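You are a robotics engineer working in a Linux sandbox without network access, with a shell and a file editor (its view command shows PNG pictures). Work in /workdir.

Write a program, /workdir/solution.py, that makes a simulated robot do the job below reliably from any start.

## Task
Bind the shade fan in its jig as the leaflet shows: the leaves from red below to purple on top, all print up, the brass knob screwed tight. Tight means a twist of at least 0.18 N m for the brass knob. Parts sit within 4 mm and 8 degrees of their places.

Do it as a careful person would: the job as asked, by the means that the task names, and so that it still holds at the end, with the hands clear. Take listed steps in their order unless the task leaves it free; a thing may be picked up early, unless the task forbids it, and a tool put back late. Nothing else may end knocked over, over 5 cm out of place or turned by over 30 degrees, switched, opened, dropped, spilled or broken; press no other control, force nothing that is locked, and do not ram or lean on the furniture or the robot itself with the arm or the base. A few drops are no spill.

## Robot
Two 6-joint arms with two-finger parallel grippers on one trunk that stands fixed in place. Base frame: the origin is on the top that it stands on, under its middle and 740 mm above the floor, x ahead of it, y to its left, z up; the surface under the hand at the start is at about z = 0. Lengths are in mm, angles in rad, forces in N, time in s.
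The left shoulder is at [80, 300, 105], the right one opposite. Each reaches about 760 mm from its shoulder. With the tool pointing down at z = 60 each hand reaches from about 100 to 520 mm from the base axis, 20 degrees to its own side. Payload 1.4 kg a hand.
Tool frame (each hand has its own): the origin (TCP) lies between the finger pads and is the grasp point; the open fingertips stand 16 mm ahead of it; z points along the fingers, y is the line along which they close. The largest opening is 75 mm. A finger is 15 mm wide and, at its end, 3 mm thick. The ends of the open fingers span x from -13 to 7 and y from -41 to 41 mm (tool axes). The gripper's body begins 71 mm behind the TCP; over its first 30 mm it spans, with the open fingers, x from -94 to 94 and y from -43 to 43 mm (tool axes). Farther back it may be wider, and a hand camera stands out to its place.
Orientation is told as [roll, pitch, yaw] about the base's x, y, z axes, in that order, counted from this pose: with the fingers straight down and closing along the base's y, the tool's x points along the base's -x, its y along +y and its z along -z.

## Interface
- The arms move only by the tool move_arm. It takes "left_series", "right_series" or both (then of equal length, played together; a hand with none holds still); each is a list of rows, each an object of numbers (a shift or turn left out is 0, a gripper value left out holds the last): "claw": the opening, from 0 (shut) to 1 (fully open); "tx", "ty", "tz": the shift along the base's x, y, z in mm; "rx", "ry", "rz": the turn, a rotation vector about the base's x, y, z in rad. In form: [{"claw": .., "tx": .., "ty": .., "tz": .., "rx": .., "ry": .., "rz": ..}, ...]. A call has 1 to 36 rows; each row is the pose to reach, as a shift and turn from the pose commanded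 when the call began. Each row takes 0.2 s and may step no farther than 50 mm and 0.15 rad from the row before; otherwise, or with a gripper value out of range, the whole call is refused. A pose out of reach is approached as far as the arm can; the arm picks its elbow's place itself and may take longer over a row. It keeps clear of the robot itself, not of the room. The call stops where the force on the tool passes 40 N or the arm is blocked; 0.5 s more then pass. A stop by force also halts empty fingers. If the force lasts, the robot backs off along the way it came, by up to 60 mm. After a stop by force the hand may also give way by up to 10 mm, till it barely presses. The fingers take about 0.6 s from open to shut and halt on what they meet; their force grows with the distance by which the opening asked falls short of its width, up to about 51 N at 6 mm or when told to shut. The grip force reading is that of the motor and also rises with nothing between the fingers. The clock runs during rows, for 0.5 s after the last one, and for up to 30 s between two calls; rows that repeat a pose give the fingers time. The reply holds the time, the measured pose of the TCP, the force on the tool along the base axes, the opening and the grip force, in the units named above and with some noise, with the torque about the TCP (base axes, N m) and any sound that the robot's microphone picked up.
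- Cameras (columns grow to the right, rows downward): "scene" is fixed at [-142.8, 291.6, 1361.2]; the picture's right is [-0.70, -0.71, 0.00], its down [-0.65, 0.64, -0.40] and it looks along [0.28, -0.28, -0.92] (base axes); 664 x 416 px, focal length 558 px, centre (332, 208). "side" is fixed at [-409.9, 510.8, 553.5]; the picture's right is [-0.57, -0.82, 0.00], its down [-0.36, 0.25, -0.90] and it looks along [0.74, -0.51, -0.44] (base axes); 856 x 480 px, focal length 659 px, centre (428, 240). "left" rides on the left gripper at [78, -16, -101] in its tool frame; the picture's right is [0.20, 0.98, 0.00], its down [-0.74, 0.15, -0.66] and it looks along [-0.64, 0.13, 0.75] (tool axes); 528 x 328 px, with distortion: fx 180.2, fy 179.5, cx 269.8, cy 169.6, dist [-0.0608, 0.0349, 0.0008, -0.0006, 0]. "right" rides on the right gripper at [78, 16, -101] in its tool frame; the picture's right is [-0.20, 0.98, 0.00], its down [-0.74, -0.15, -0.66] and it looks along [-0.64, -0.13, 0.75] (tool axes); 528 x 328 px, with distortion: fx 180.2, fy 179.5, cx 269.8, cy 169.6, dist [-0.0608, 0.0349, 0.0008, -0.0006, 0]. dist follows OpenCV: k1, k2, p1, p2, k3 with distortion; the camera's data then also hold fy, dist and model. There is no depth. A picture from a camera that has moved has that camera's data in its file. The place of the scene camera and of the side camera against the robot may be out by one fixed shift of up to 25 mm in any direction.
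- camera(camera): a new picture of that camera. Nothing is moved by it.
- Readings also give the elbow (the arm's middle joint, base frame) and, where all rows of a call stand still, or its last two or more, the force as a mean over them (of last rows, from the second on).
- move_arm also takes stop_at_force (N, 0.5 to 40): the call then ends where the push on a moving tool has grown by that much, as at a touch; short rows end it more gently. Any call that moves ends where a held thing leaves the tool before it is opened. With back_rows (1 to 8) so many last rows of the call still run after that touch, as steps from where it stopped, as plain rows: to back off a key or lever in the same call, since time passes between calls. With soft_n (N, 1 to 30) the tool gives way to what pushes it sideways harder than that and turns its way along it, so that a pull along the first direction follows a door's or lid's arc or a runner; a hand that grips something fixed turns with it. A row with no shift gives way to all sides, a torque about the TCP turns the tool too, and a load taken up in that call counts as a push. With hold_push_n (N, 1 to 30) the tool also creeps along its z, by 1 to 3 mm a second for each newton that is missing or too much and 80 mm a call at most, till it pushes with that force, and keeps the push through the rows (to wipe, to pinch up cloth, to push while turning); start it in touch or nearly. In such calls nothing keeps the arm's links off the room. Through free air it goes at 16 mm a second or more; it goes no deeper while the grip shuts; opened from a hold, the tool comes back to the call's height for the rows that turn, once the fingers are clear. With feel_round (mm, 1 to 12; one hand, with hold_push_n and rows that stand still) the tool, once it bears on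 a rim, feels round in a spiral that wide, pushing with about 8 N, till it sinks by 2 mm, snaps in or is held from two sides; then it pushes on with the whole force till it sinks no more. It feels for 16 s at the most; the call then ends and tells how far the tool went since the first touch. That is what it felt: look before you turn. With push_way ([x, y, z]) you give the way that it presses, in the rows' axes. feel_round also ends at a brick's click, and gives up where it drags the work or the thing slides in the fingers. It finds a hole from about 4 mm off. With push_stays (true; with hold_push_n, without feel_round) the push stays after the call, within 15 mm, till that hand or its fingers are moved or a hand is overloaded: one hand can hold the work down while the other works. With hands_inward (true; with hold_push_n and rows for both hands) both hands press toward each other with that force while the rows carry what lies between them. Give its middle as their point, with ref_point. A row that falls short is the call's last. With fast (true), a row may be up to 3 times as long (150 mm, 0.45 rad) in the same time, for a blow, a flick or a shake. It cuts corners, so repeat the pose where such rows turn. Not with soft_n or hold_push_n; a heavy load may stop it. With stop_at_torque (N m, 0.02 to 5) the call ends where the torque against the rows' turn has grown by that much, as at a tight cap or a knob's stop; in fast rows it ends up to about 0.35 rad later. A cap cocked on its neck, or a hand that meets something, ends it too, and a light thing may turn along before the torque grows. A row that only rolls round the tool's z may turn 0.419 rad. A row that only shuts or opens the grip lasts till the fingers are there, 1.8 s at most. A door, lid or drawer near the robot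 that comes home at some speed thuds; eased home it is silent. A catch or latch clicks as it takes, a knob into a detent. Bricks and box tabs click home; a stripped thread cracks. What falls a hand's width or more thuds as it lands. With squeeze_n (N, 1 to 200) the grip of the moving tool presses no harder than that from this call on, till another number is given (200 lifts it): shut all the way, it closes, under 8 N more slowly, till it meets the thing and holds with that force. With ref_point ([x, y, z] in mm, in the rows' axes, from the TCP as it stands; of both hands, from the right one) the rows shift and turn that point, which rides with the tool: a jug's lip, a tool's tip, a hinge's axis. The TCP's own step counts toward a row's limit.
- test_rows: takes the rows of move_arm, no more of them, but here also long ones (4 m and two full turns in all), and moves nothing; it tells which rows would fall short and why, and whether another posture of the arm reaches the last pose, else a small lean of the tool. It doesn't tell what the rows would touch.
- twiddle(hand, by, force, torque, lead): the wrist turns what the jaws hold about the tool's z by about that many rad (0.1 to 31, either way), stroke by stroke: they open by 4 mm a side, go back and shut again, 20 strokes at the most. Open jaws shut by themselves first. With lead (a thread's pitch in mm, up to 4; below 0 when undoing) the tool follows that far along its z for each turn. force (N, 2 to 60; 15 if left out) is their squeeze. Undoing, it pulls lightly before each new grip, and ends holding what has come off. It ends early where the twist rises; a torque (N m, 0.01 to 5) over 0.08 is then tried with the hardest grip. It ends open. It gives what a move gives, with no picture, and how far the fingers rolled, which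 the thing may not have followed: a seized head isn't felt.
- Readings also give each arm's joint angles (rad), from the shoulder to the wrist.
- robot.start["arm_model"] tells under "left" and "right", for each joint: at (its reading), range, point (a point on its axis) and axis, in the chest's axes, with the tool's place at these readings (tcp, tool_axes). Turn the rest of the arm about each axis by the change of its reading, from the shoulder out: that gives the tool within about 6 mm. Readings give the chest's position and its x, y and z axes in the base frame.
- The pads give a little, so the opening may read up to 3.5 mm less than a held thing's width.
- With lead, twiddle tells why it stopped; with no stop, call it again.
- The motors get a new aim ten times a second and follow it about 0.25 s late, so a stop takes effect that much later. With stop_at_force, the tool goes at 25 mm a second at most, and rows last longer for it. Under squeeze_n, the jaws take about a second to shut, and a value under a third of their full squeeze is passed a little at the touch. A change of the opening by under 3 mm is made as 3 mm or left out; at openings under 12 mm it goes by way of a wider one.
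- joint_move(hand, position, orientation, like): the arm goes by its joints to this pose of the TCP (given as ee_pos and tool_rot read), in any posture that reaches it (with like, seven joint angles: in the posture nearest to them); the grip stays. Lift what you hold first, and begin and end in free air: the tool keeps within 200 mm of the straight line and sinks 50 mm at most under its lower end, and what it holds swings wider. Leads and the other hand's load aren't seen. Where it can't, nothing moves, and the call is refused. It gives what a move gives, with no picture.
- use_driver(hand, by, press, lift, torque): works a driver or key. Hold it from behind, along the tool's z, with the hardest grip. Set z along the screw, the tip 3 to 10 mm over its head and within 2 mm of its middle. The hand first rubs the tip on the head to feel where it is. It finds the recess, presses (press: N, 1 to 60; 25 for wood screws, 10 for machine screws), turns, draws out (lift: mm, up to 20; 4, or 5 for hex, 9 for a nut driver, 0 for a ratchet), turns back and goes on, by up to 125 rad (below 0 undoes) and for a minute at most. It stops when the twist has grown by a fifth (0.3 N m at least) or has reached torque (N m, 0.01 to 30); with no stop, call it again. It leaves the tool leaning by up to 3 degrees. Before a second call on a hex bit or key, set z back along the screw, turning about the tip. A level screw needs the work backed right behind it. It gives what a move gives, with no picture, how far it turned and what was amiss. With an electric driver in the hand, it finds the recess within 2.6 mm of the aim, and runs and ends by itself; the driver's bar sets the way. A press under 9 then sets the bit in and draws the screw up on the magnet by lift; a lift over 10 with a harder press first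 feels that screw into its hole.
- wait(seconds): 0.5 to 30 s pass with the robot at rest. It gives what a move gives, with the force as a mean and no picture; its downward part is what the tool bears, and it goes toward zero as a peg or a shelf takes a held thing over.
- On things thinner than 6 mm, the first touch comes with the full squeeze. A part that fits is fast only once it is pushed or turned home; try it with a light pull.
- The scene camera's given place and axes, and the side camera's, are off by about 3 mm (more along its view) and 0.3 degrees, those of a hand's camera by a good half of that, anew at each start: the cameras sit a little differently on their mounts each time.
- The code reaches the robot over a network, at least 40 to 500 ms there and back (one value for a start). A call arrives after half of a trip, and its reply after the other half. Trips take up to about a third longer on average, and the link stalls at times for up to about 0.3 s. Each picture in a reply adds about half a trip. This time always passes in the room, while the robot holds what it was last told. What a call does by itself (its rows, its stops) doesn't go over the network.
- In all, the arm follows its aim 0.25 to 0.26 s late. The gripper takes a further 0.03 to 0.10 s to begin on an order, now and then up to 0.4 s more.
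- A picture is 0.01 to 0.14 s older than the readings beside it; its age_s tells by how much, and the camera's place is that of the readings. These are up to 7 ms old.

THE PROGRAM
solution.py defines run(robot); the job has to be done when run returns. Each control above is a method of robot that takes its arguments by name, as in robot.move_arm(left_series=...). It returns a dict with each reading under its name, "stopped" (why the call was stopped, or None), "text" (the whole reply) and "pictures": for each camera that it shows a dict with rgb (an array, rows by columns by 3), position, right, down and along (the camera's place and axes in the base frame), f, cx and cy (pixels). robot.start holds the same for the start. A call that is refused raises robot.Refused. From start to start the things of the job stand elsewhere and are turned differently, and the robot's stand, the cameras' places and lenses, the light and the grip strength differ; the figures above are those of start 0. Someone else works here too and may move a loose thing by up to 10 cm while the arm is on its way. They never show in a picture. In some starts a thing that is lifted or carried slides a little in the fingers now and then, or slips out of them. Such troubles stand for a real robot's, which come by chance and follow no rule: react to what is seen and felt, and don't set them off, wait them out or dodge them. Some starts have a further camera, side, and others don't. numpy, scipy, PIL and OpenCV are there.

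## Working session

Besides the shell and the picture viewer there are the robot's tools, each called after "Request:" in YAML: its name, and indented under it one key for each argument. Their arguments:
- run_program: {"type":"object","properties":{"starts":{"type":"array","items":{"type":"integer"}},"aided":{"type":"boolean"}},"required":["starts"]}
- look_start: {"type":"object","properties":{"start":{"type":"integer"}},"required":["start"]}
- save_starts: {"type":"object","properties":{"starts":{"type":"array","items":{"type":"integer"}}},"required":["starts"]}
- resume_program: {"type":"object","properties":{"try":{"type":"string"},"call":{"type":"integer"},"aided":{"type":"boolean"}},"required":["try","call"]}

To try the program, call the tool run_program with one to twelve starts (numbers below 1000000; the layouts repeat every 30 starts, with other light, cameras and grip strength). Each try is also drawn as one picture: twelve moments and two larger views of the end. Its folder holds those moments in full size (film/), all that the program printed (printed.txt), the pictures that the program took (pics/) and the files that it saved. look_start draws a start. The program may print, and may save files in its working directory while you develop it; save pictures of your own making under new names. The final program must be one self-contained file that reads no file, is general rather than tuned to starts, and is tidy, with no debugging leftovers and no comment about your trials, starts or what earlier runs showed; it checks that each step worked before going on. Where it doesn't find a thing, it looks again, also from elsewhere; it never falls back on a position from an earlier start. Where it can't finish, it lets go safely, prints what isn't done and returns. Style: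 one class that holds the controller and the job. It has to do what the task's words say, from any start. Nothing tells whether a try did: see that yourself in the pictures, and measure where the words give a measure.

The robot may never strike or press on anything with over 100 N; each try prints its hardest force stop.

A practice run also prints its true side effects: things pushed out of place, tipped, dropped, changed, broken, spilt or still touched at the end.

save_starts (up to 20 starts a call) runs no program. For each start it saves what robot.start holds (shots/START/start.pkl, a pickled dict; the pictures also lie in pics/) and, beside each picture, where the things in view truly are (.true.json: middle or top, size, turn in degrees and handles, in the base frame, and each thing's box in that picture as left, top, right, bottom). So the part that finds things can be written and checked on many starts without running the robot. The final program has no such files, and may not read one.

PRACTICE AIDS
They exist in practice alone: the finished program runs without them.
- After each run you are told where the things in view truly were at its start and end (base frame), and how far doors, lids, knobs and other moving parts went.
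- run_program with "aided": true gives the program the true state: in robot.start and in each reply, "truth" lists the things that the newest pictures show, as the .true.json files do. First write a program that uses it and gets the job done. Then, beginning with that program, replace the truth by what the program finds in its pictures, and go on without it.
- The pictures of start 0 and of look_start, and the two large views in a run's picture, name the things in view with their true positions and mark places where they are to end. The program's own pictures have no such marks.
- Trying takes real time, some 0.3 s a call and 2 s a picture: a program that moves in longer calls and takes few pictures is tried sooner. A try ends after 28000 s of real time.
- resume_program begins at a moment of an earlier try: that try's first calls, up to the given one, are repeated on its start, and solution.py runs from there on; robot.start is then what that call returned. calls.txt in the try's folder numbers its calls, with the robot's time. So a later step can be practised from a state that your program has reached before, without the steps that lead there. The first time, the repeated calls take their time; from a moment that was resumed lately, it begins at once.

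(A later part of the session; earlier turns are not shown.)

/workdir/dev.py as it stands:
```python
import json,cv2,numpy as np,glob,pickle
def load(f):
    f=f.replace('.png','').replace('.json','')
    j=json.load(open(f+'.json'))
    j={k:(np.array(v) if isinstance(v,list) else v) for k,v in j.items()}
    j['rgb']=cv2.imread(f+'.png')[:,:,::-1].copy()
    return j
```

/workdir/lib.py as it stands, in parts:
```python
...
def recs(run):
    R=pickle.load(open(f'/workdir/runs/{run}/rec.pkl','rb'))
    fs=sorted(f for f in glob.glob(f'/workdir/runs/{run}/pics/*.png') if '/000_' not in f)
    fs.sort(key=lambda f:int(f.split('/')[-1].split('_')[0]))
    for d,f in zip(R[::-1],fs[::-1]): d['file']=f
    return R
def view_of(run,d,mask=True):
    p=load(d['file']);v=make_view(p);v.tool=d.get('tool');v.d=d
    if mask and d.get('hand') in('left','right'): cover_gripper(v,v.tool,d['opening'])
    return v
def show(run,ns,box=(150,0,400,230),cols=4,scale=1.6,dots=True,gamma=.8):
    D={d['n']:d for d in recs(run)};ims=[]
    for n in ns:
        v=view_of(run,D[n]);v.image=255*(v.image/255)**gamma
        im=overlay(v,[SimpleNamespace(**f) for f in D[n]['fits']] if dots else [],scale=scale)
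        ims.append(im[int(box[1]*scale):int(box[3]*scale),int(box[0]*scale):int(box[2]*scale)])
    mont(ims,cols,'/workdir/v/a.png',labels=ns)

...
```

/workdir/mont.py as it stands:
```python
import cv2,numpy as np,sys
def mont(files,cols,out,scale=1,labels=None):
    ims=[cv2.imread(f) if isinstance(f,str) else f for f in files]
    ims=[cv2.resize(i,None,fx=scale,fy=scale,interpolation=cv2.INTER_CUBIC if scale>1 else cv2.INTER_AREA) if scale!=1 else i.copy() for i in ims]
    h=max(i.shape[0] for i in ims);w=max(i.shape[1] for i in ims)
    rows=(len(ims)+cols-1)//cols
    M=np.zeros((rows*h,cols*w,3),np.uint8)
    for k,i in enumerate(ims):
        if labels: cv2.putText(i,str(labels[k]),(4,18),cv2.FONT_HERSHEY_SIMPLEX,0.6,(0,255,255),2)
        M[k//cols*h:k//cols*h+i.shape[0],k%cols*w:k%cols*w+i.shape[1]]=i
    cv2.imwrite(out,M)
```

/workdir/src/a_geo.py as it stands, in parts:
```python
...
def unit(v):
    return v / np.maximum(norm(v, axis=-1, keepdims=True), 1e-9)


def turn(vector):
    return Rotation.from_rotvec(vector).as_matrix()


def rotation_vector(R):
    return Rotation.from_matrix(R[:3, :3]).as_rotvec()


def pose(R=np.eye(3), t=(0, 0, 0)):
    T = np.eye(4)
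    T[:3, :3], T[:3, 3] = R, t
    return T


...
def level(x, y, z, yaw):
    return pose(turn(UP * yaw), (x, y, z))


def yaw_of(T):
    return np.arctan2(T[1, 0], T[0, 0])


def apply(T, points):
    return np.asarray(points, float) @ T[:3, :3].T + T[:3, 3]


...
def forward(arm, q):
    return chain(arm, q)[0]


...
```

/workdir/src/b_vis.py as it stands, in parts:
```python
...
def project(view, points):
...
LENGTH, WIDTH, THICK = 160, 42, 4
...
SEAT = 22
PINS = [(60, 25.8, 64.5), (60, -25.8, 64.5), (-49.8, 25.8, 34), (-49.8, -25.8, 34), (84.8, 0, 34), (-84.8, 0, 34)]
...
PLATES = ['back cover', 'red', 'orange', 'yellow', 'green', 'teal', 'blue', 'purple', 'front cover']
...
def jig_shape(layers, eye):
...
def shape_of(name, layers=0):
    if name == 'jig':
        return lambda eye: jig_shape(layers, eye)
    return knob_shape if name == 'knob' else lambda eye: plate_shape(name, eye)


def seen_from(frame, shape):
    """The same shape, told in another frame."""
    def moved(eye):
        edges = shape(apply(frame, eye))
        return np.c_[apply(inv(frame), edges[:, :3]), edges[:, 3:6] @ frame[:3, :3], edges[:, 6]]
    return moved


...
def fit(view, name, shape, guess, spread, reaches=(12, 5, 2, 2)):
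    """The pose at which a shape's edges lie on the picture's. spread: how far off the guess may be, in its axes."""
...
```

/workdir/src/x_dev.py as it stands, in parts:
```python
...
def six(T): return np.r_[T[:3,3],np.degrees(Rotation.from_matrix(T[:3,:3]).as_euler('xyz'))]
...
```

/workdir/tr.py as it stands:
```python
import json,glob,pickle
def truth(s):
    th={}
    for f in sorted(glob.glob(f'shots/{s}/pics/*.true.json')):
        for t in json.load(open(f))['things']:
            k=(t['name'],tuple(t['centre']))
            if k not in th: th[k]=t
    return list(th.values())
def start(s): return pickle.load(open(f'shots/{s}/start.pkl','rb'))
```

```bash
cd /workdir; for s in 15 29; do echo == $s; n=$(grep "BEGIN knob" runs/015_start$s/log.txt | head -1 | cut -d' ' -f1); awk -v n=$n '$1>=n' runs/015_start$s/log.txt | grep -v -E " fit |TEXT" | cut -c1-200 | head -60; done
```

```text
== 15
549 771 CHECK front cover [-2.   0.3 54.1 -0.2  1.6 -0.7] TRUE [232.0, 377.0, 55.0] -5.0 tilt 0 z [53.0, 58.0]
549 771 BEGIN knob
553 776 LOCATED knob left [188.  510.1  -2.7   1.4  -0.7  -0. ] TRUE [205.0, 498.0, 7.0] -115.0 tilt 0 z [0.0, 13.0]
554 776 PLAN knob left [  0.   0.  16. 180.   0. -45.] True
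559 782   post [-64.7   0.9  67. ]
566 792   DIP 10 [-0.8, -0.5, 6.2]
569 796 TOOK knob 26.60 [-0.5 -0.  -4.2  0.7  1.8 -0.1]
573 805 TROUBLE knob RuntimeError('the jig is not where it was') @ ['start_knob', 'thread', 'thread', 'approach', 'watch', 'watch', 'refind']
583 830 PUT knob [187.5 502.5  -7.7   2.7   2.1   0.1]
603 854 LOCATED jig left [235.  652.2  -0.3   4.9   2.8   3.2] TRUE [233.0, 377.0, 32.0] -4.0 tilt 0 z [0.0, 64.0]
603 854 BEGIN knob
606 857 LOCATED knob left [187.5 511.9  -4.6   4.3   1.9   0.1] TRUE [204.0, 499.0, 7.0] -116.0 tilt 0 z [0.0, 13.0]
607 857 PLAN knob left [  0.   0.  16. 180.   0. 150.] True
613 864   post [-64.7   0.9  67. ]
621 881   DIP 10 [-0.5, -0.7, 7.5]
624 884 TOOK knob 27.20 [ 4.1 -0.5 -4.6  0.3 -2.5 -0.4]
628 893   watch knob [ 4.  -0.7 15.2] [-60.7   0.2  82.2  -0.1  -0.6 174.8] held [  -3.1    1.4   20.  -179.7    1.4  150.4] [1.0, 1.5, -1.0]
630 896   watch knob [1.9 0.3 3.8] [-62.8   1.3  70.8  -0.1   0.2 175.7] held [  -3.     1.4   19.8 -179.7    1.7  150.4] [-0.2, -0.1, -1.0]
632 899   watch knob [ 1.5 -1.1  3.2] [-63.2  -0.2  70.2  -0.7   0.  175.6] held [  -3.1    1.5   20.  -179.7    1.7  150.4] [-0.7, 0.1, -1.5]
634 902   watch knob [ 1.7 -0.1  6.2] [-63.    0.8  73.2  -0.8   0.4 175.7] held [  -3.1    1.5   20.  -179.8    1.7  150.4] [-0.1, 1.2, -0.6]
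636 905   watch knob [ 1.3 -1.5  3.8] [-63.4  -0.5  70.8  -0.6   0.4 175.6] held [  -3.     1.4   19.9 -179.9    1.7  150.3] [0.7, 1.0, -0.8]
638 908   watch knob [ 2.  -1.2  4.6] [-62.7  -0.2  71.6  -0.5   0.7 175.8] held [  -2.8    1.4   19.6 -179.9    1.9  150.4] [0.0, -0.4, -2.7]
640 910   watch knob [ 1.3 -1.1  8.2] [-63.4  -0.2  75.2  -0.8   0.4 175.6] held [  -2.8    1.3   19.5 -180.     1.9  150.3] [-0.6, 0.8, -0.7]
642 913   watch knob [ 0.8 -0.5  3.5] [-63.9   0.5  70.5  -0.7   0.6 175.8] held [  -2.7    1.3   19.4 -180.     2.1  150.3] [-0.4, -0.6, -1.7]
644 916   watch knob [ 1.2 -1.2  4.7] [-63.5  -0.3  71.7  -0.9   0.2 175.6] held [ -2.9   1.3  19.7 180.    1.8 150.3] [-0.3, 0.5, -1.3]
646 919   watch knob [ 1.8 -3.   4.4] [-62.9  -2.1  71.4  -0.5   0.5 175.7] held [ -2.8   1.4  19.5 180.    2.  150.3] [0.5, -0.2, -1.4]
648 922   watch knob [0.4 0.3 4.4] [-64.2   1.2  71.4  -0.9   0.4 175.7] held [ -2.9   1.3  19.6 180.    1.9 150.3] [0.2, -0.3, -1.3]
649 923   DIP 9.36 [0.1, 0.2, -0.3]
650 923   watch knob [-0.6 -0.4 -3.2] [-65.3   0.5  63.8   0.4  -0.1 175.7] held [  -2.9    1.3   19.7 -179.9    1.9  150.3] [0.1, 0.2, -0.3]
650 923 THREADED knob 26
652 930 TROUBLE knob RuntimeError('the knob has not caught the thread') @ ['start_knob']
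662 942 PUT knob [199.6 505.4  -1.5   3.8   0.5  -0. ]
== 29
431 553 CHECK front cover [ 0.9 -0.9 53.1  0.6 -0.6  0.6] TRUE [304.0, 379.0, 55.0] -90.0 tilt 0 z [53.0, 58.0]
431 553 BEGIN knob
435 558 LOCATED knob left [215.4 410.7  -3.2   2.   -1.1  -0. ] TRUE [217.0, 405.0, 7.0] 171.0 tilt 0 z [0.0, 13.0]
436 558 PLAN knob left [  0.   0.  16. 180.   0. -90.] True
442 565   post [-63.   -0.7  67. ]
449 575   DIP 10 [-1.0, -0.2, 8.2]
452 579 TOOK knob 27.10 [-2.7  1.2 -2.7  0.5 -1.7  0. ]
456 582   watch knob [-0.1 -0.3 18. ] [-63.1  -1.1  85.   -0.2  -0.6 111.5] held [  -1.2    3.2   17.8 -179.8    2.2  -90. ] [0.4, 2.3, -0.1]
458 585   watch knob [ 0.6 -1.   3.9] [-62.4  -1.7  70.9   0.4  -0.6 111.2] held [  -1.     3.5   17.4 -179.8    2.   -90. ] [0.1, 0.0, -1.1]
460 587   watch knob [-0.3 -1.4  4. ] [-63.3  -2.1  71.    0.3  -0.7 111.5] held [  -1.     3.3   17.7 -179.8    1.9  -90. ] [-1.0, -0.1, -1.1]
462 590   watch knob [-0.  -0.4  3.7] [-63.   -1.1  70.7   0.2  -0.7 111.4] held [  -1.     3.2   17.8 -179.8    2.   -90. ] [0.1, -0.6, -0.3]
464 593   watch knob [-0.7 -0.8  5.2] [-63.7  -1.6  72.2   0.5  -0.9 111.6] held [  -1.     3.1   18.  -179.8    1.7  -90. ] [0.8, 0.4, -0.5]
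466 596   watch knob [ 0.1 -1.1  4.7] [-62.9  -1.8  71.7   0.3  -1.  111.2] held [ -1.    3.   18.1 180.    1.5 -90. ] [-0.2, 0.6, 0.5]
468 598   watch knob [-0.6  0.1  5.6] [-63.6  -0.6  72.6  -0.   -0.9 111.4] held [  -1.     3.2   17.9 -179.9    1.7  -90. ] [0.8, 0.7, -0.6]
469 600   DIP 10.64 [-1.0, -0.4, 1.7]
470 600   watch knob [-0.2 -0.6 -3.6] [-63.2  -1.3  63.4  -0.4   0.9 111.4] held [ -1.1   3.   18.2 179.9   1.6 -90. ] [-1.0, -0.4, 1.7]
470 600 THREADED knob 18
472 608 TROUBLE knob RuntimeError('the knob has not caught the thread') @ ['start_knob']
482 624 PUT knob [217.2 413.2  -4.6   3.1  -0.6   0. ]
485 627 LOCATED jig left [303.9 381.5   0.3   0.3   1.2 -86.8] TRUE [305.0, 380.0, 32.0] -90.0 tilt 0 z [0.0, 64.0]
485 627 BEGIN knob
488 629 LOCATED knob left [216.7 414.8  -3.6   2.9  -0.6   0. ] TRUE [218.0, 409.0, 7.0] 170.0 tilt 0 z [0.0, 13.0]
489 629 PLAN knob left [  0.   0.  16. 180.   0. -75.] True
495 636   post [-63.1  -1.   67. ]
502 645   DIP 10 [-1.7, -0.3, 9.5]
505 649 TOOK knob 26.90 [-2.3  1.  -2.8  0.2 -0.8  0. ]
509 652   watch knob [-2.8 -0.5 18.2] [-65.8  -1.5  85.2   0.4  -0.7  95.3] held [ -1.8   2.4  17.9 179.7   1.5 -75. ] [-0.2, 0.7, 0.4]
511 655   watch knob [-1.1 -0.2  4.8] [-64.2  -1.2  71.8   0.7  -0.6  95.3] held [ -1.6   2.3  18.  179.9   1.4 -75. ] [-0.5, -0.4, -0.6]
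513 658   watch knob [-1.4 -0.6  4.3] [-64.4  -1.6  71.3   0.8  -0.6  95.3] held [  -1.6    2.3   18.  -180.     1.1  -75. ] [0.3, 0.2, -0.4]
515 660   watch knob [-0.2 -1.   3.9] [-63.2  -2.   70.9   0.2  -0.7  95.4] held [  -1.6    2.2   18.2 -180.     1.3  -75. ] [-0.2, 0.3, -0.7]
517 663   watch knob [ 0.3 -1.2  4.2] [-62.8  -2.2  71.2   0.4  -0.5  95.4] held [  -1.7    2.3   17.9 -179.8    1.2  -75. ] [1.1, -0.4, -0.6]
519 666   watch knob [-0.6 -1.   5.2] [-63.6  -2.   72.2   0.6  -0.8  95.4] held [  -1.8    2.4   17.8 -179.7    1.2  -75. ] [0.1, 1.2, -0.4]
521 669   watch knob [-0.5 -0.7  4.5] [-63.5  -1.7  71.5   0.2  -0.8  95.1] held [  -1.6    2.3   18.1 -179.6    1.4  -75. ] [-0.5, -0.6, 0.3]
523 672   watch knob [-1.4 -0.4  4.8] [-64.5  -1.4  71.8   0.8  -0.9  95.2] held [  -1.7    2.3   18.1 -179.7    1.1  -75. ] [-0.1, -0.4, -0.7]
525 674   watch knob [-0.2  0.1  5.4] [-63.2  -0.8  72.4   0.6  -1.1  95.4] held [  -1.7    2.3   18.  -179.9    1.   -75. ] [-2.0, -1.0, -0.7]
526 676   DIP 10.40 [-1.5, -0.5, 4.0]
527 676   watch knob [ 0.2 -0.6 -3.7] [-62.9  -1.5  63.3  -0.5   0.2  95.3] held [ -1.7   2.2  18.3 179.8   1.2 -75. ] [-1.5, -0.5, 4.0]
527 676 THREADED knob 22
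529 684 TROUBLE knob RuntimeError('the knob has not caught the thread') @ ['start_knob']
539 701 PUT knob [217.4 418.2  -4.7   3.3   0.3   0.1]
542 706 LOCATED jig left [304.1 382.   -0.1   0.6   1.1 -86.8] TRUE [305.0, 380.0, 32.0] -90.0 tilt 0 z [0.0, 64.0]
542 706 BEGIN knob
545 708 LOCATED knob left [215.5 416.2  -3.3   1.9  -0.4   0. ] TRUE [217.0, 411.0, 7.0] 176.0 tilt 0 z [0.0, 13.0]
546 708 PLAN knob left [  0.   0.  16. 180.   0. -60.] True
552 715   post [-63.1  -0.8  67. ]
559 724   DIP 10 [-1.7, -0.1, 6.6]
562 728 TOOK knob 27.10 [-1.8  1.  -2.7 -0.1 -0.5 -0.2]
566 731   watch knob [-0.  -1.5 16.2] [-63.1  -2.3  83.2   0.3  -0.3  79.3] held [ -2.    1.5  18.1 179.8   0.6 -59.8] [-0.2, 0.2, 0.6]
568 734   watch knob [-0.2 -0.6  4. ] [-63.2  -1.5  71.    0.9  -0.4  79. ] held [ -2.    1.5  18.  179.6   0.2 -59.8] [0.5, 0.1, -0.9]
570 737   watch knob [-0.3 -0.7  3.6] [-63.4  -1.5  70.6   0.4  -0.7  79.4] held [ -2.    1.6  18.  179.8   0.4 -59.8] [0.5, -0.4, -0.6]
572 739   watch knob [-0.  -1.   4.3] [-63.1  -1.8  71.3   0.5  -0.4  79.4] held [ -2.1   1.7  17.7 179.8   0.5 -59.8] [0.4, 0.3, -0.8]
574 742   watch knob [-0.6 -1.1  4.1] [-63.7  -2.   71.1   0.5  -0.7  79.4] held [ -2.    1.6  17.8 179.7   0.6 -59.8] [-0.4, 0.3, -0.6]
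576 745   watch knob [-1.2 -0.2  4.8] [-64.2  -1.1  71.8   0.8  -0.6  79.3] held [ -2.1   1.7  17.8 179.8   0.5 -59.8] [0.3, 1.1, -0.6]
578 748   watch knob [-1.2 -0.5  5.2] [-64.2  -1.3  72.2   1.   -0.7  79.5] held [ -2.2   1.8  17.5 179.8   0.4 -59.8] [-0.1, -0.5, -1.1]
580 751   watch knob [-0.9 -1.   4.5] [-63.9  -1.8  71.5   0.6  -0.7  79.4] held [ -2.    1.6  17.9 179.7   0.6 -59.8] [0.7, -0.7, -1.0]
582 753   watch knob [-1.6 -1.3  5.1] [-64.7  -2.1  72.1   0.9  -0.7  79.4] held [ -1.9   1.6  18.  179.7   0.7 -59.8] [0.4, -0.6, -1.1]
584 756   watch knob [-0.8 -0.3  5.1] [-63.9  -1.2  72.1   0.4  -0.6  79.4] held [ -2.    1.6  17.9 179.8   0.8 -59.8] [0.1, 0.3, -0.4]
585 758   DIP 10.11 [-0.4, 0.0, 1.2]
586 758   watch knob [-0.7 -0.6 -3.9] [-63.8  -1.5  63.1  -0.4   0.8  79.4] held [ -2.1   1.6  17.9 179.5   0.4 -59.8] [-0.4, 0.0, 1.2]
586 758 THREADED knob 24
```

```bash
cd /workdir; cat > t13.py <<'E'
from lib import *
run='015_start5'
D={d['n']:d for d in recs(run)}
d=D[273];v=view_of(run,d)
print(six(d['tool']),d['q']['left'].round(2).tolist(),d['file'])
for k,t in d['truth'].items(): print(k,t['centre'],t.get('yaw'),t.get('box'))
show(run,[273],(0,0,528,328),1,1.8,dots=False)
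E
python3 t13.py; sed -n 268,275p runs/015_start5/calls.txt | cut -c1-150
```

```text
[ 143.5   55.6  133.5 -179.6    0.1  110.3] [1.23, 0.11, 1.67, 1.36, 1.57, 0.02] /workdir/runs/015_start5/pics/308_left.png
jig [305.0, -170.0, 32.0] -90.0 None
back cover [305.0, -171.0, 44.0] -89.0 None
red [305.0, -171.0, 28.0] -90.0 None
orange [304.0, -171.0, 32.0] -90.0 None
yellow [305.0, -172.0, 36.0] -90.0 None
green [304.0, -172.0, 40.0] -89.0 None
teal [141.0, 73.0, 16.0] -94.0 None
blue [262.0, -438.0, 16.0] -94.0 None
purple [410.0, -440.0, 16.0] -92.0 None
front cover [215.0, 65.0, 16.0] -98.0 None
knob [153.0, -82.0, 7.0] 6.0 None
leaf rest [299.0, -438.0, 7.0] -91.0 None
cover rest [410.0, -170.0, 7.0] -90.0 None
268 350.1 s camera
269 351.5 s move_arm
270 357.9 s move_arm
271 358.0 s test_rows
272 364.0 s move_arm
273 364.1 s camera
274 371.1 s move_arm
275 371.3 s test_rows
```

View /workdir/v/a.png

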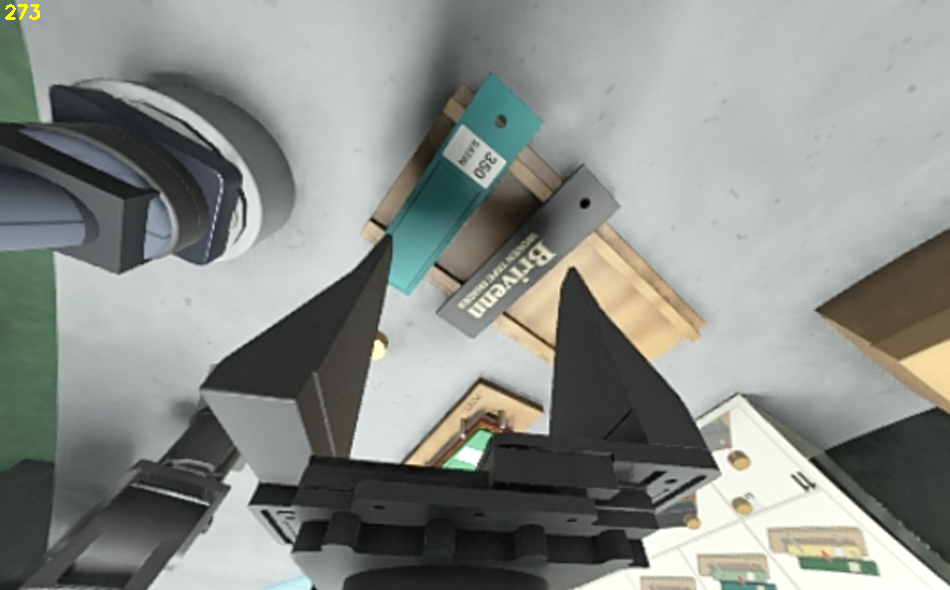

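```bash
cd /workdir; cat > t13.py <<'E'
from lib import *
run='015_start5'
D={d['n']:d for d in recs(run)}
d=D[273];v=view_of(run,d)
T=d['fits'][-1]['pose'];Tt=level(141,73,14,np.radians(-94))
E=Tt@inv(T)
print('cam read',v.pose[:3,3],'true',(E@v.pose)[:3,3],'rot',np.degrees(rotation_vector(E)),'tcp true',(E@d['tool'])[:3,3],d['tool'][:3,3])
Tt=level(215,65,14,np.radians(-98))
f=fit(v,'front cover',shape_of('front cover'),inv(E)@Tt,(.05,.05,.05,10,10,10))
print(f.share,six(f.pose));E=Tt@inv(f.pose)
print('cam read',v.pose[:3,3],'true',(E@v.pose)[:3,3],'rot',np.degrees(rotation_vector(E)),'tcp true',(E@d['tool'])[:3,3],d['tool'][:3,3])
import json;print(open(d['file'].replace('.png','.json')).read()[:700])
E
python3 t13.py; grep -h LOCATED runs/015_*/log.txt | python3 -c "
import sys,re,numpy as np
for l in sys.stdin:
    m=re.search(r'LOCATED (.*?) (left|right) \[(.*?)\] TRUE \[(.*?)\]',l)
    if m:
        a=np.array(m[3].split(),float);b=np.array(m[4].split(','),float)
        print(m[1][:3],m[2][0],np.round(a[:2]-b[:2]).astype(int),end='; ')
"
```

```text
cam read [102.  123.8 234.3] true [122.8 142.2 242.2] rot [6.5 2.  2.2] tcp true [163.   87.5 133. ] [143.5  55.6 133.5]
0.828033675756125 [197.2  18.8  23.    4.7  -5.7 -99.8]
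cam read [102.  123.8 234.3] true [131.7 143.3 241.3] rot [6.3 3.8 1.6] tcp true [168.   87.8 131.2] [143.5  55.6 133.5]
{"position": [102.0, 123.8, 234.3], "right": [0.847, 0.5315, -0.0056], "down": [0.4045, -0.6378, 0.6555], "along": [0.3449, -0.5575, -0.7552], "f": 180.2, "cx": 269.8, "cy": 169.6, "fy": 179.5, "dist": [-0.0608, 0.0349, 0.0008, -0.0006, 0], "model": "radial", "age_s": 0.126}
jig l [-5 16]; bac l [-16  12]; bac l [16 -5]; red l [-9 12]; red l [14 -5]; ora l [8 6]; yel r [-10  34]; yel l [ 16 -10]; gre l [-12  10]; gre l [15 -6]; tea l [-19   7]; tea l [16 -6]; blu l [9 7]; pur l [6 6]; fro l [-17   9]; fro l [16 -6]; jig l [-7 16]; fro l [17 -3]; kno l [-17  12]; jig l [  2 275]; kno l [-16  13]; jig l [-2  2]; bac l [0 2]; jig l [0 2]; bac l [0 2]; red l [-3  5]; ora l [-3 -4]; yel l [-2 -3]; gre l [-5  5]; tea l [-5  6]; blu l [-2 -3]; pur l [-3 -3]; jig l [-1  4]; pur l [ 0 -2]; fro l [-5  6]; kno l [-2  6]; jig l [-1  2]; kno l [-1  6]; jig l [-1  2]; kno l [-2  5]; jig l [-1  2]; kno l [-2  6]; jig l [-1  2]; kno l [-1  5]; jig l [-1  2]; kno l [-1  5]; jig l [-1  2]; kno l [-6  4]; jig l [-2  2]; kno l [-6  5]; jig l [-1  2]; kno l [-6  5]; jig l [0 2]; kno l [-5  5]; jig l [-1  1]; kno l [-6  5]; jig l [-1  2]; kno l [-5  6]; jig r [-1 -2]; bac r [ 2 -3]; jig r [-2 -3]; bac r [ 1 -2]; red r [-2  0]; ora r [-6  0]; yel r [-5  2]; gre r [-1 -2]; tea l [-16 -45]; jig r [-8  0]; bac r [ 7 -3]; red l [4 0]; ora r [ 2 10]; ora r [ 1 10]; yel r [103 294]; jig r [-6  0]; yel r [103 295]; jig r [-8  0]; yel r [102 294]; 
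```

```bash
cd /workdir; cat > t14.py <<'E'
from lib import *
from scipy.optimize import least_squares
import sys
np.set_printoptions(precision=1)
def data(run):
    out={'left':[],'right':[]}
    for d in recs(run):
        if d['hand']=='scene' or not d['fits']: continue
        last={}
        for f in d['fits']:
            if f['share']>.72 and f['score']>120 and f['name']!=d['load']: last[f['name']]=f
        for n,f in last.items():
            t=d['truth'].get(n)
            if not t or t.get('tilt',0)>1 or n=='knob': continue
            T=level(*t['centre'][:2],t['foot_top_z'][0],np.radians(t['yaw']))
            if norm((T-f['pose'])[:3,3])>70 or abs(rotation_vector(inv(T)@f['pose'])).max()>.3: continue
            out[d['hand']].append((d['q'][d['hand']],inv(d['tool'])@f['pose'],T,n,d['n']))
    return out
for run in sys.argv[1:]:
    st=pickle.load(open(f'runs/{run}/states.pkl','rb'));arms=list(st.values())[0]['arms']
    for hand,O in data(run).items():
        if len(O)<8: continue
        def res(p,O=O):
            M=pose(turn(p[6:9]),p[9:12]*100);r=[]
            for q,X,T,n,_ in O:
                E=inv(T)@forward(arms[hand],q+p[:6])@M@X
                r.append(np.r_[E[:3,3],np.degrees(rotation_vector(E))])
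            return np.array(r)
        s=least_squares(lambda p:np.r_[res(p).ravel(),p[:6]/.06,p[6:9]/.006,p[9:]/.02],np.zeros(12),loss='soft_l1')
        print(run,hand,len(O),'before',res(np.zeros(12)).std(0),'max',abs(res(np.zeros(12))).max(0),'after',res(s.x).std(0),abs(res(s.x)).max(0))
        print('    dq',np.degrees(s.x[:6]),'mount',np.degrees(s.x[6:9]),s.x[9:]*100)
E
python3 t14.py 015_start5 015_start7 015_start15 015_start29
```

```text
015_start5 right 44 before [2.7 2.5 1.1 1.2 0.6 0.2] max [6.7 7.2 3.1 5.  1.3 3.1] after [1.3 1.2 1.  1.1 0.6 0.2] [4.5 3.6 2.4 4.2 1.4 0.5]
    dq [-0.4  0.1  0.8 -0.8 -0.5  2.3] mount [-0.  -0.3  0. ] [-1.6 -0.8 -4.3]
015_start7 right 27 before [5.5 5.4 1.8 0.9 1.2 0.4] max [ 9.6 15.8  5.6  4.7  3.4  6.2] after [1.1 2.3 1.4 0.6 0.4 0.3] [2.3 7.6 3.6 1.6 1.1 1. ]
    dq [ 1.3 -1.2  1.7 -2.4  1.1 -3.8] mount [ 0.5  0.3 -0. ] [-2.1 -0.4 -2.2]
015_start15 left 86 before [7.8 9.2 2.8 2.9 1.8 0.5] max [22.9 20.1  7.7  6.9  5.   3.5] after [4.7 5.8 1.4 0.9 0.7 0.3] [11.9 13.9  4.6  3.3  2.3  0.9]
    dq [-1.3  0.3  2.2 -2.6 -4.1  0.8] mount [ 0.3  0.4 -0. ] [  4.3   1.7 -10.9]
015_start29 left 108 before [3.3 3.5 1.6 0.9 0.6 0.3] max [11.1  9.1  4.7  3.7  2.8  4.1] after [2.2 1.1 1.2 0.8 0.5 0.3] [5.9 3.4 3.5 4.  1.3 1.1]
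    dq [ 0.   0.3  0.2  0.  -1.5 -3.3] mount [-0.3 -0.1 -0. ] [-1.2  1.6 -1.6]
```

```bash
cd /workdir; awk '$1>=470 && $1<=473' runs/015_start29/log.txt | cut -c1-170;  awk '$1>=569 && $1<=573 || $1>=650 && $1<=652' runs/015_start15/log.txt | cut -c1-170; python3 -c "
from lib import *
D={d['n']:d for d in recs('015_start29')}
for n in (468,470,472): print(n,D[n]['truth']['knob'],D[n]['truth']['back cover']['centre'])
show('015_start29',[468,470,472,529],(170,20,400,230),2,2.2)"
```

```text
470 600       fit knob [304.1 450.7  81.6 178.8   2.9 -65.5] d [-0.1 -0.   0.3  0.2 -0.1 -0. ] 27 0.81
470 600       fit jig [309.5 386.9  -1.2  -0.9   1.3 -86.8] d [ 0.2 -0.6 -0.1  0.  -0.   0. ] 56 0.89
470 600   watch knob [-0.2 -0.6 -3.6] [-63.2  -1.3  63.4  -0.4   0.9 111.4] held [ -1.1   3.   18.2 179.9   1.6 -90. ] [-1.0, -0.4, 1.7]
470 600 THREADED knob 18
471 600 TEXT move_arm ["left joints allow a turn about the tool's z of: [0.698, -3.491]"]
472 608       fit knob [ 311.6  447.9   84.2 -180.    -0.6  134.6] d [-0.   0.1  0.1  0.2  0.7 -0. ] 31 0.93
472 608       fit jig [304.1 384.3  -0.1   0.1   1.6 -86.9] d [ 2.3 -5.5  1.1  1.1  0.2 -0.1] 160 0.81
472 608 TROUBLE knob RuntimeError('the knob has not caught the thread') @ ['start_knob']
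473 608 TEXT move_arm ["left joints allow a turn about the tool's z of: [0.698, -3.491]"]
569 796       fit knob [188.3 499.  133.8 178.6   4.2 -45. ] d [-0.4  0.1 -1.4 -0.  -1.8  0. ] 27 0.86
569 796 TOOK knob 26.60 [-0.5 -0.  -4.2  0.7  1.8 -0.1]
570 796 TEXT move_arm ["left joints allow a turn about the tool's z of: [0.524, -3.142]"]
571 804       fit knob [159.1 386.7 137.  177.3  -5.3 150. ] d [ 0.2 -0.   0.1 -0.2 -0.2 -0. ] 28 0.91
572 804 TEXT move_arm ["left joints allow a turn about the tool's z of: [1.222, -3.316]"]
573 805       fit knob [156.8 385.5 104.6 179.3  -7.2 149.1] d [ 0.2 -0.1 -0.4 -0.   0.3 -0. ] 24 0.77
573 805       fit jig [214.7 386.9  -3.6   3.3   3.7  -6.7] d [ 0.8  3.5  0.5 -0.  -0.1 -0.9] 73 0.39
573 805 TROUBLE knob RuntimeError('the jig is not where it was') @ ['start_knob', 'thread', 'thread', 'approach', 'watch', 'watch', 'refind']
650 923       fit knob [192.3 635.9  95.4 179.7   7.5 -30.9] d [-0.   0.   0.  -0.1 -0.   0. ] 26 0.83
650 923       fit jig [247.4 644.6   7.3   3.3   4.7   3.1] d [ 1.1 -0.2 -0.2  0.  -0.  -0.1] 37 0.59
650 923   watch knob [-0.6 -0.4 -3.2] [-65.3   0.5  63.8   0.4  -0.1 175.7] held [  -2.9    1.3   19.7 -179.9    1.9  150.3] [0.1, 0.2, -0.3]
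650 923 THREADED knob 26
651 923 TEXT move_arm ["left joints allow a turn about the tool's z of: [0.698, -3.491]"]
652 930       fit knob [185.5 640.2  91.9 179.2  -4.8 169.1] d [-0.6  0.1  0.5 -0.   0.9 -0. ] 31 0.96
652 930       fit jig [238.  648.   12.1   3.    4.7   2.5] d [-9.5  4.1  3.8 -0.2  0.  -0.6] 81 0.58
652 930 TROUBLE knob RuntimeError('the knob has not caught the thread') @ ['start_knob']
468 {'name': 'brass knob', 'centre': [306.0, 443.0, 82.0], 'size': [28.0, 28.0, 13.0], 'yaw': -165.0, 'tilt': 0, 'foot_top_z': [75.0, 88.0]} [304.0, 380.0, 44.0]
470 {'name': 'brass knob', 'centre': [305.0, 442.0, 73.0], 'size': [28.0, 28.0, 13.0], 'yaw': -165.0, 'tilt': 2, 'foot_top_z': [66.0, 81.0]} [304.0, 380.0, 44.0]
472 {'name': 'brass knob', 'centre': [312.0, 448.0, 73.0], 'size': [28.0, 28.0, 13.0], 'yaw': 35.0, 'tilt': 0, 'foot_top_z': [67.0, 80.0]} [304.0, 380.0, 44.0]
```

View /workdir/v/a.png

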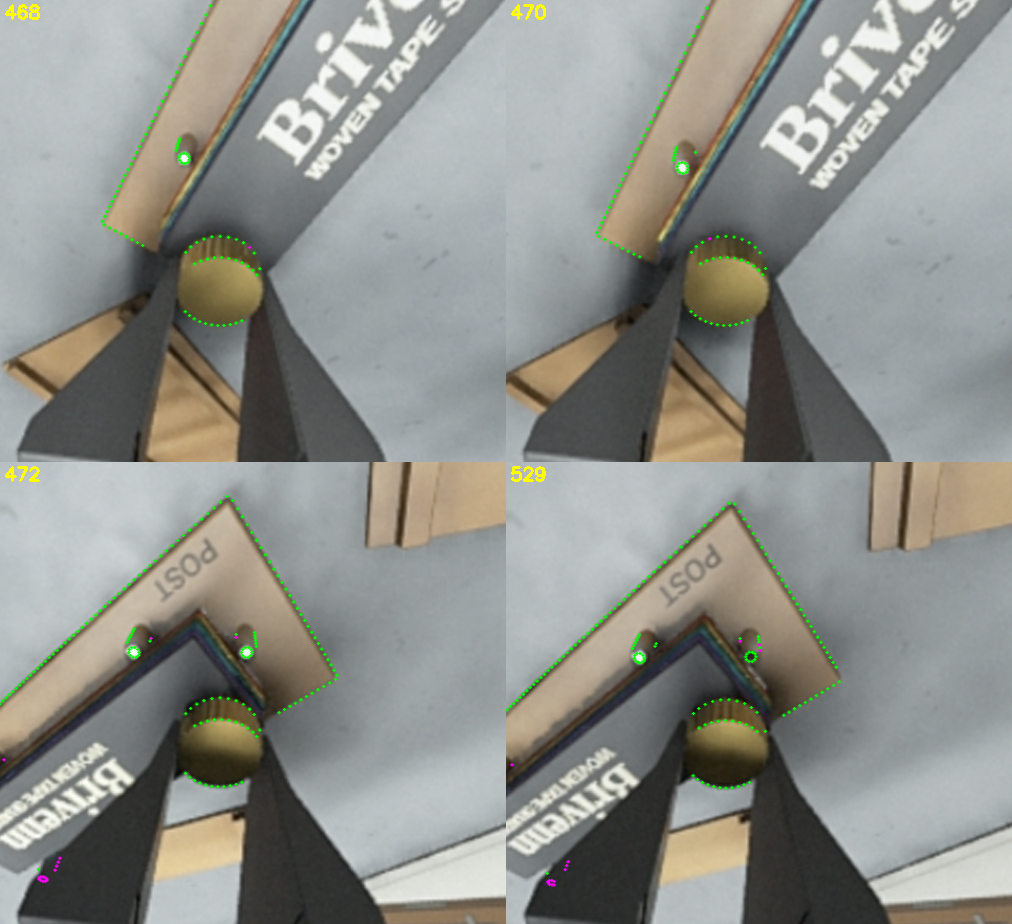

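```bash
cd /workdir; cat > t15.py <<'E'
import sys,re,numpy as np
for run in sys.argv[1:]:
    L=[l for l in open(f'runs/{run}/log.txt') if '  watch' in l or 'DIP' in l or 'THREADED' in l or 'TOOK' in l]
    print('==',run)
    for i,l in enumerate(L):
        if 'DIP' in l and 'watch' in L[i-1] and i+1<len(L) and 'watch' in L[i+1]:
            g=lambda s:re.search(r'watch (.*?) \[(.*?)\] \[(.*?)\] held \[(.*?)\]',s)
            a,b=g(L[i-1]),g(L[i+1]);f=lambda s:np.array(s.split(),float)
            k=0
            while 'watch' in L[i-1-k]: k+=1
            print(l.split()[0],a[1][:6],'n',k,'yaw %d'%f(a[4])[5],f(a[2]),'->',f(b[2]),'F',l.split('[')[1].split(',')[2].strip()[:-1],'OK' if 'THREADED' in L[i+2] else 'miss')
E
python3 t15.py 015_start5 015_start7 015_start15 015_start29
```

```text
== 015_start5
90 red n 5 yaw 0 [0.1 1.4 6.3] -> [ 0.4 -0.4 -7.8] F -0.3 OK
130 orange n 5 yaw 179 [ 0.1 -0.   4.7] -> [ 0.4 -0.9 -7.5] F 0.4 OK
174 yellow n 7 yaw -179 [0.3 0.8 4.8] -> [ 0.1 -0.4 -1.3] F 2.9 miss
186 yellow n 6 yaw -179 [-0.1  0.1  5.6] -> [-0.4 -0.  -8. ] F 0.4 OK
224 green n 4 yaw 0 [-0.2  0.2  6.2] -> [ 0.5 -1.  -1.6] F 3.3 miss
242 green n 9 yaw 0 [ 0.3 -0.1  5.4] -> [ 0.5 -0.9 -1.7] F 4.0 miss
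250 green n 4 yaw 0 [1.9 0.4 5. ] -> [ 2.3 -0.4 -2. ] F 3.2 miss
262 green n 6 yaw 0 [-1.7  1.1  4.3] -> [-1.3 -0.1 -7.5] F -0.4 OK
== 015_start7
88 red n 10 yaw -179 [0.1 0.9 4.7] -> [-0.1  0.8 -3.8] F -0.8 OK
153 orange n 3 yaw 0 [-0.7  0.9  5.6] -> [ 0.3 -0.5 -8.3] F 0.5 OK
206 yellow n 7 yaw 0 [-1.3  0.5  5.3] -> [-0.  -1.5 -8. ] F 0.0 OK
265 yellow n 11 yaw 0 [-1.6  1.2  4.4] -> [-0.3 -0.8 -7.7] F -0.7 OK
== 015_start15
117 red n 4 yaw -179 [0.9 0.6 5.1] -> [-1.2  0.1 -8. ] F -1.2 OK
152 orange n 3 yaw -179 [1.7 0.5 4.4] -> [-0.8 -0.3 -8. ] F 0.2 OK
239 yellow n 5 yaw -179 [1.  0.7 4.3] -> [-1.   0.1 -8. ] F 0.3 OK
293 green n 2 yaw 179 [1.7 1.1 5.2] -> [-1.   0.  -7.9] F -0.7 OK
357 teal n 7 yaw -179 [1.2 1.3 5.9] -> [-1.5  0.1 -7.3] F -0.5 OK
390 blue n 2 yaw -180 [1.9 1.2 5.1] -> [-1.7  0.1 -8.6] F -0.1 OK
433 purple n 7 yaw -179 [1.7 1.  5.2] -> [-0.8 -0.  -7.6] F 0.5 OK
543 front  n 11 yaw 178 [1.4 0.6 4.6] -> [-1.5 -0.4 -6.9] F 0.4 OK
649 knob n 11 yaw 150 [0.4 0.3 4.4] -> [-0.6 -0.4 -3.2] F -0.3 OK
== 015_start29
121 red n 8 yaw 0 [-0.7 -0.1  4.9] -> [-0.4 -1.2 -6.3] F -0.5 OK
159 orange n 4 yaw -179 [0.3 0.7 5.3] -> [ 0.3 -1.6 -7.2] F -0.2 OK
199 yellow n 5 yaw 179 [0.4 0.4 4.4] -> [ 0.9 -0.9 -6.8] F 0.2 OK
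235 green n 3 yaw 0 [-0.4  0.4  5.3] -> [ 0.1 -1.1 -7.8] F 0.1 OK
283 teal n 9 yaw 0 [-0.4  0.1  5.5] -> [-0.3 -0.9 -6.6] F 0.1 OK
323 blue n 5 yaw 179 [-0.3  0.2  5.6] -> [ 0.4 -1.7 -6.3] F 0.1 OK
386 purple n 4 yaw -179 [-0.   0.5  3.1] -> [ 0.3 -1.4 -6.4] F 0.3 OK
426 front  n 5 yaw 0 [-0.6  0.   4.7] -> [-0.4 -1.3 -6. ] F 0.0 OK
469 knob n 7 yaw -90 [-0.6  0.1  5.6] -> [-0.2 -0.6 -3.6] F 1.7 OK
526 knob n 9 yaw -75 [-0.2  0.1  5.4] -> [ 0.2 -0.6 -3.7] F 4.0 OK
585 knob n 10 yaw -59 [-0.8 -0.3  5.1] -> [-0.7 -0.6 -3.9] F 1.2 OK
717 knob n 8 yaw 164 [-0.3 -0.3  4.5] -> [-0.8 -0.6 -3.7] F 2.4 OK
775 knob n 9 yaw -90 [-0.6  0.2  5.5] -> [-0.1 -0.6 -3.6] F 2.7 OK
824 knob n 5 yaw -74 [-0.6  0.7  4.6] -> [ 0.   0.3 -3.6] F 0.9 OK
```

```bash
cd /workdir; grep -E "CHECK" runs/015_start15/log.txt runs/015_start29/log.txt | sed 's/.*CHECK//' | cut -c1-60; awk '$1>=555 && $1<=559' runs/015_start15/log.txt | grep fit | cut -c1-150; python3 -c "
from lib import *
D={d['n']:d for d in recs('015_start15')}
print([n for n in D if 554<n<606])
show('015_start15',[556,559,573,586,603],(60,0,480,280),3,1.2,dots=False)"
```

```text
 back cover [-1.   1.2 21.5 -1.8 -0.1 -0.2] TRUE [232.0, 378
 red [-0.4  0.3 25.4  0.1  1.1  0. ] TRUE [232.0, 377.0, 28.
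 orange [ 0.2  0.1 29.6  0.1  0.9  0.2] TRUE [233.0, 377.0, 
 yellow [-1.5  1.  33.9 -0.4  1.  -0.6] TRUE [231.0, 378.0, 
 green [-0.6  1.3 36.5  0.3  0.8 -0.1] TRUE [232.0, 378.0, 4
 teal [-0.1  1.2 41.   0.2  0.8 -0.4] TRUE [233.0, 378.0, 44
 blue [-1.5  0.7 44.8 -0.   1.   0.3] TRUE [231.0, 378.0, 48
 purple [-1.7  0.9 48.8 -0.5  0.9  0.3] TRUE [231.0, 378.0, 
 front cover [-2.   0.3 54.1 -0.2  1.6 -0.7] TRUE [232.0, 37
 back cover [-1.2 -0.2 18.8 -0.3  1.1  0.9] TRUE [305.0, 381
 back cover [-1.6 -0.2 19.5 -0.2  0.4 -0. ] TRUE [305.0, 381
 red [-0.4 -0.9 24.3  0.4  0.1 -0.2] TRUE [304.0, 380.0, 28.
 orange [ 1.4 -0.4 30.8 -0.5 -0.7 -0.1] TRUE [305.0, 380.0, 
 yellow [-0.1  0.1 34.2  0.4  0.2 -0.8] TRUE [305.0, 381.0, 
 green [-0.1 -1.1 36.   0.8  0.3 -0. ] TRUE [304.0, 380.0, 4
 teal [-0.4  0.1 40.2  0.4 -0.1  0.7] TRUE [305.0, 380.0, 44
 blue [ 2.4 -1.1 45.5  1.3  0.5  0.3] TRUE [304.0, 379.0, 48
 purple [ 1.2 -0.8 48.1 -0.5  0.5  0.5] TRUE [304.0, 379.0, 
 front cover [ 0.9 -0.9 53.1  0.6 -0.6  0.6] TRUE [304.0, 37
556 781       fit jig [213.9 385.7  -2.6   3.2   3.5  -5.6] d [-16.6  -4.4  -4.5  -1.2   2.    1. ] 108 0.80
557 781       fit jig [213.8 385.7  -2.7   3.2   3.7  -5.6] d [-0.1  0.  -0.1  0.   0.2  0. ] 121 0.79
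557 781       fit post [153.6 388.8  68.3   3.2   3.7  -5.6] d [ 0.5 -0.  -0.   0.   0.   0. ] 19 0.87
559 782       fit jig [213.5 383.4  -4.3   3.4   3.7  -5.8] d [ 0.1 -2.4 -1.4  0.2 -0.  -0.3] 87 0.79
[556, 557, 559, 562, 564, 569, 571, 573, 576, 579, 586, 589, 591, 594, 597, 600, 603]
```

View /workdir/v/a.png

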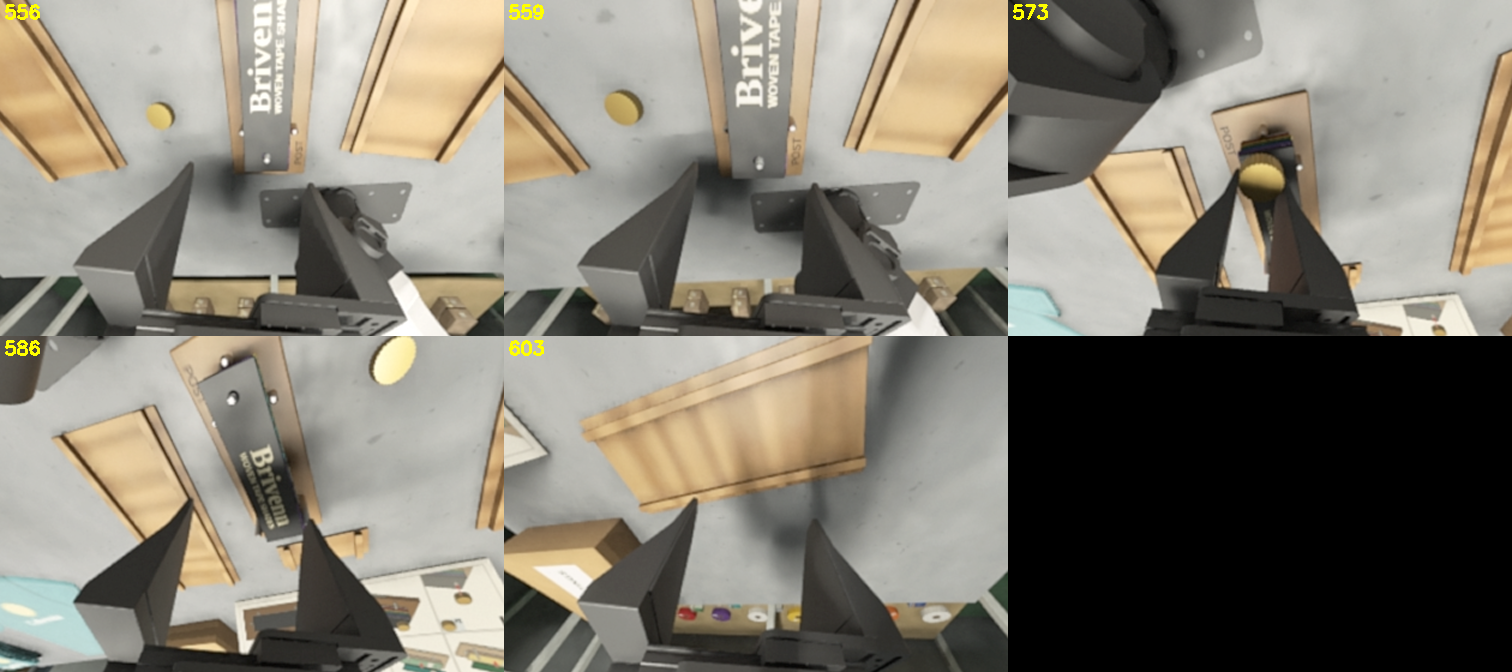

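```bash
cd /workdir; cat > t16.py <<'E'
from lib import *
import sys
np.set_printoptions(precision=2)
from tr import truth
print([(t['name'],t['size']) for t in truth(0)][:4] if isinstance(truth(0),list) else [(k,t['size']) for k,t in truth(0).items()][:4])
P=[]
for run in ('015_start5','015_start7','015_start15','015_start29'):
    for d in recs(run):
        F=d['fits']
        if len(F)==2 and F[0]['name']=='jig' and F[1]['name'] in PLATES[1:] and F[1]['share']>.7 and not(run=='015_start7' and F[1]['name']=='yellow'):
            P.append((view_of(run,d),F[0]['pose'],F[1]['name'],F[1]['pose'],d['layers']))
print(len(P))
# residuals of jig edges when the pose comes from the plate and the jig together
from collections import defaultdict
R=defaultdict(list)
for v,J,name,T,L in P:
    rel=inv(J)@T;rel=level(rel[0,3],rel[1,3],SEAT+THICK*L,yaw_of(rel))
    for it in range(3):
        sh=lambda eye:np.r_[jig_shape(L+1,eye),seen_from(inv(rel),shape_of(name))(eye)]
        f=fit(v,'jig',lambda eye:sh(eye)*[1,1,1,1,1,1,1]-np.c_[np.zeros((len(sh(eye)),6)),sh(eye)[:,6]==1],J,(.02,.02,.02,3,3,3),(2,2,2));J=f.pose
        rel=inv(J)@fit(v,name,shape_of(name),J@rel,(1e-4,1e-4,.02,2,2,.01),(2,2)).pose
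    eye=apply(inv(J),v.pose[:3,3])
    for e,m,h in zip(f.edges,f.miss,f.hits):
        if h<.05: continue
        p=e[:3];P3=apply(J,p)
        along=unit(project(v,P3+.1*J[:3,:3]@e[3:6])-project(v,P3));n=np.r_[-along[1],along[0]]
        sl=np.array([(project(v,P3+.1*J[:3,i])-project(v,P3))@n*10 for i in range(3)])
        if abs(abs(p[1])-42.5)<.01: k='side z%.0f'%p[2];u=np.array([0,np.sign(p[1]),0])
        elif abs(abs(p[0])-107.6)<.01: k='end z%.0f'%p[2];u=np.array([np.sign(p[0]),0,0])
        else:
            q=apply(inv(rel),p)
            pin=[c for c in PINS if norm(p[:2]-c[:2])<4.2 and (abs(e[5])>.9 or abs(p[2]-c[2])<.01)]
            if pin: 
                k='pin %d %s'%(pin[0][0],'rod' if abs(e[5])>.9 else 'top');u=np.array([0,np.sign(p[1]),0]) if pin[0][1] else np.array([np.sign(p[0]),0,0])
            elif abs(abs(q[1])-21)<.01: k='plate side z%.0f'%q[2];u=np.array([0,np.sign(q[1]),0])
            elif abs(abs(q[0])-80)<.01: k='plate end z%.0f'%q[2];u=np.array([np.sign(q[0]),0,0])
            elif abs(abs(q[1])-18.3)<.01: k='label side';u=np.array([0,np.sign(q[1]),0])
            elif abs(abs(q[1])-16.3)<.01: k='line';u=np.array([0,np.sign(q[1]),0])
            else: continue
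        R[k].append((m,sl@u,sl[2],h))
for k in sorted(R):
    a=np.array(R[k]);w=a[:,3]
    x=np.linalg.lstsq(a[:,1:3]*w[:,None],a[:,0]*w,rcond=None)[0]
    print('%-16s %5d out %.2f | joint out,z'%(k,len(a),(a[:,0]*a[:,1]*w).sum()/(a[:,1]**2*w).sum()),x)
E
python3 t16.py
```

```text
[('binding jig', [215.0, 85.0, 64.0]), ('back cover', [160.0, 42.0, 45.0]), ('red shade leaf', [160.0, 42.0, 4.0]), ('orange shade leaf', [160.0, 42.0, 4.0])]
21
end z12            618 out -0.04 | joint out,z [-0.18  0.81]
label side         130 out -0.02 | joint out,z [-0.07  0.44]
line               552 out -0.06 | joint out,z [-0.06  0.03]
pin -49 rod        197 out 0.07 | joint out,z [0.07 0.  ]
pin -49 top        336 out 0.08 | joint out,z [0.05 0.27]
pin -84 rod        110 out 0.06 | joint out,z [0.06 0.  ]
pin -84 top        166 out 0.02 | joint out,z [0.02 0.25]
pin 60 rod         978 out 0.01 | joint out,z [-0. -0.]
pin 60 top         383 out 0.07 | joint out,z [ 0.06 -0.06]
pin 84 rod          41 out -0.02 | joint out,z [-0.02  0.  ]
pin 84 top         123 out 0.05 | joint out,z [0.03 0.2 ]
plate end z-0       28 out 0.01 | joint out,z [10242.74 87727.85]
plate end z0        12 out -0.07 | joint out,z [   638.26 169826.18]
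plate end z4        40 out -0.13 | joint out,z [-1.58  1.3 ]
plate side z4     1163 out -0.01 | joint out,z [-0.01  0.02]
side z12          2882 out 0.13 | joint out,z [ 0.16 -0.22]
```

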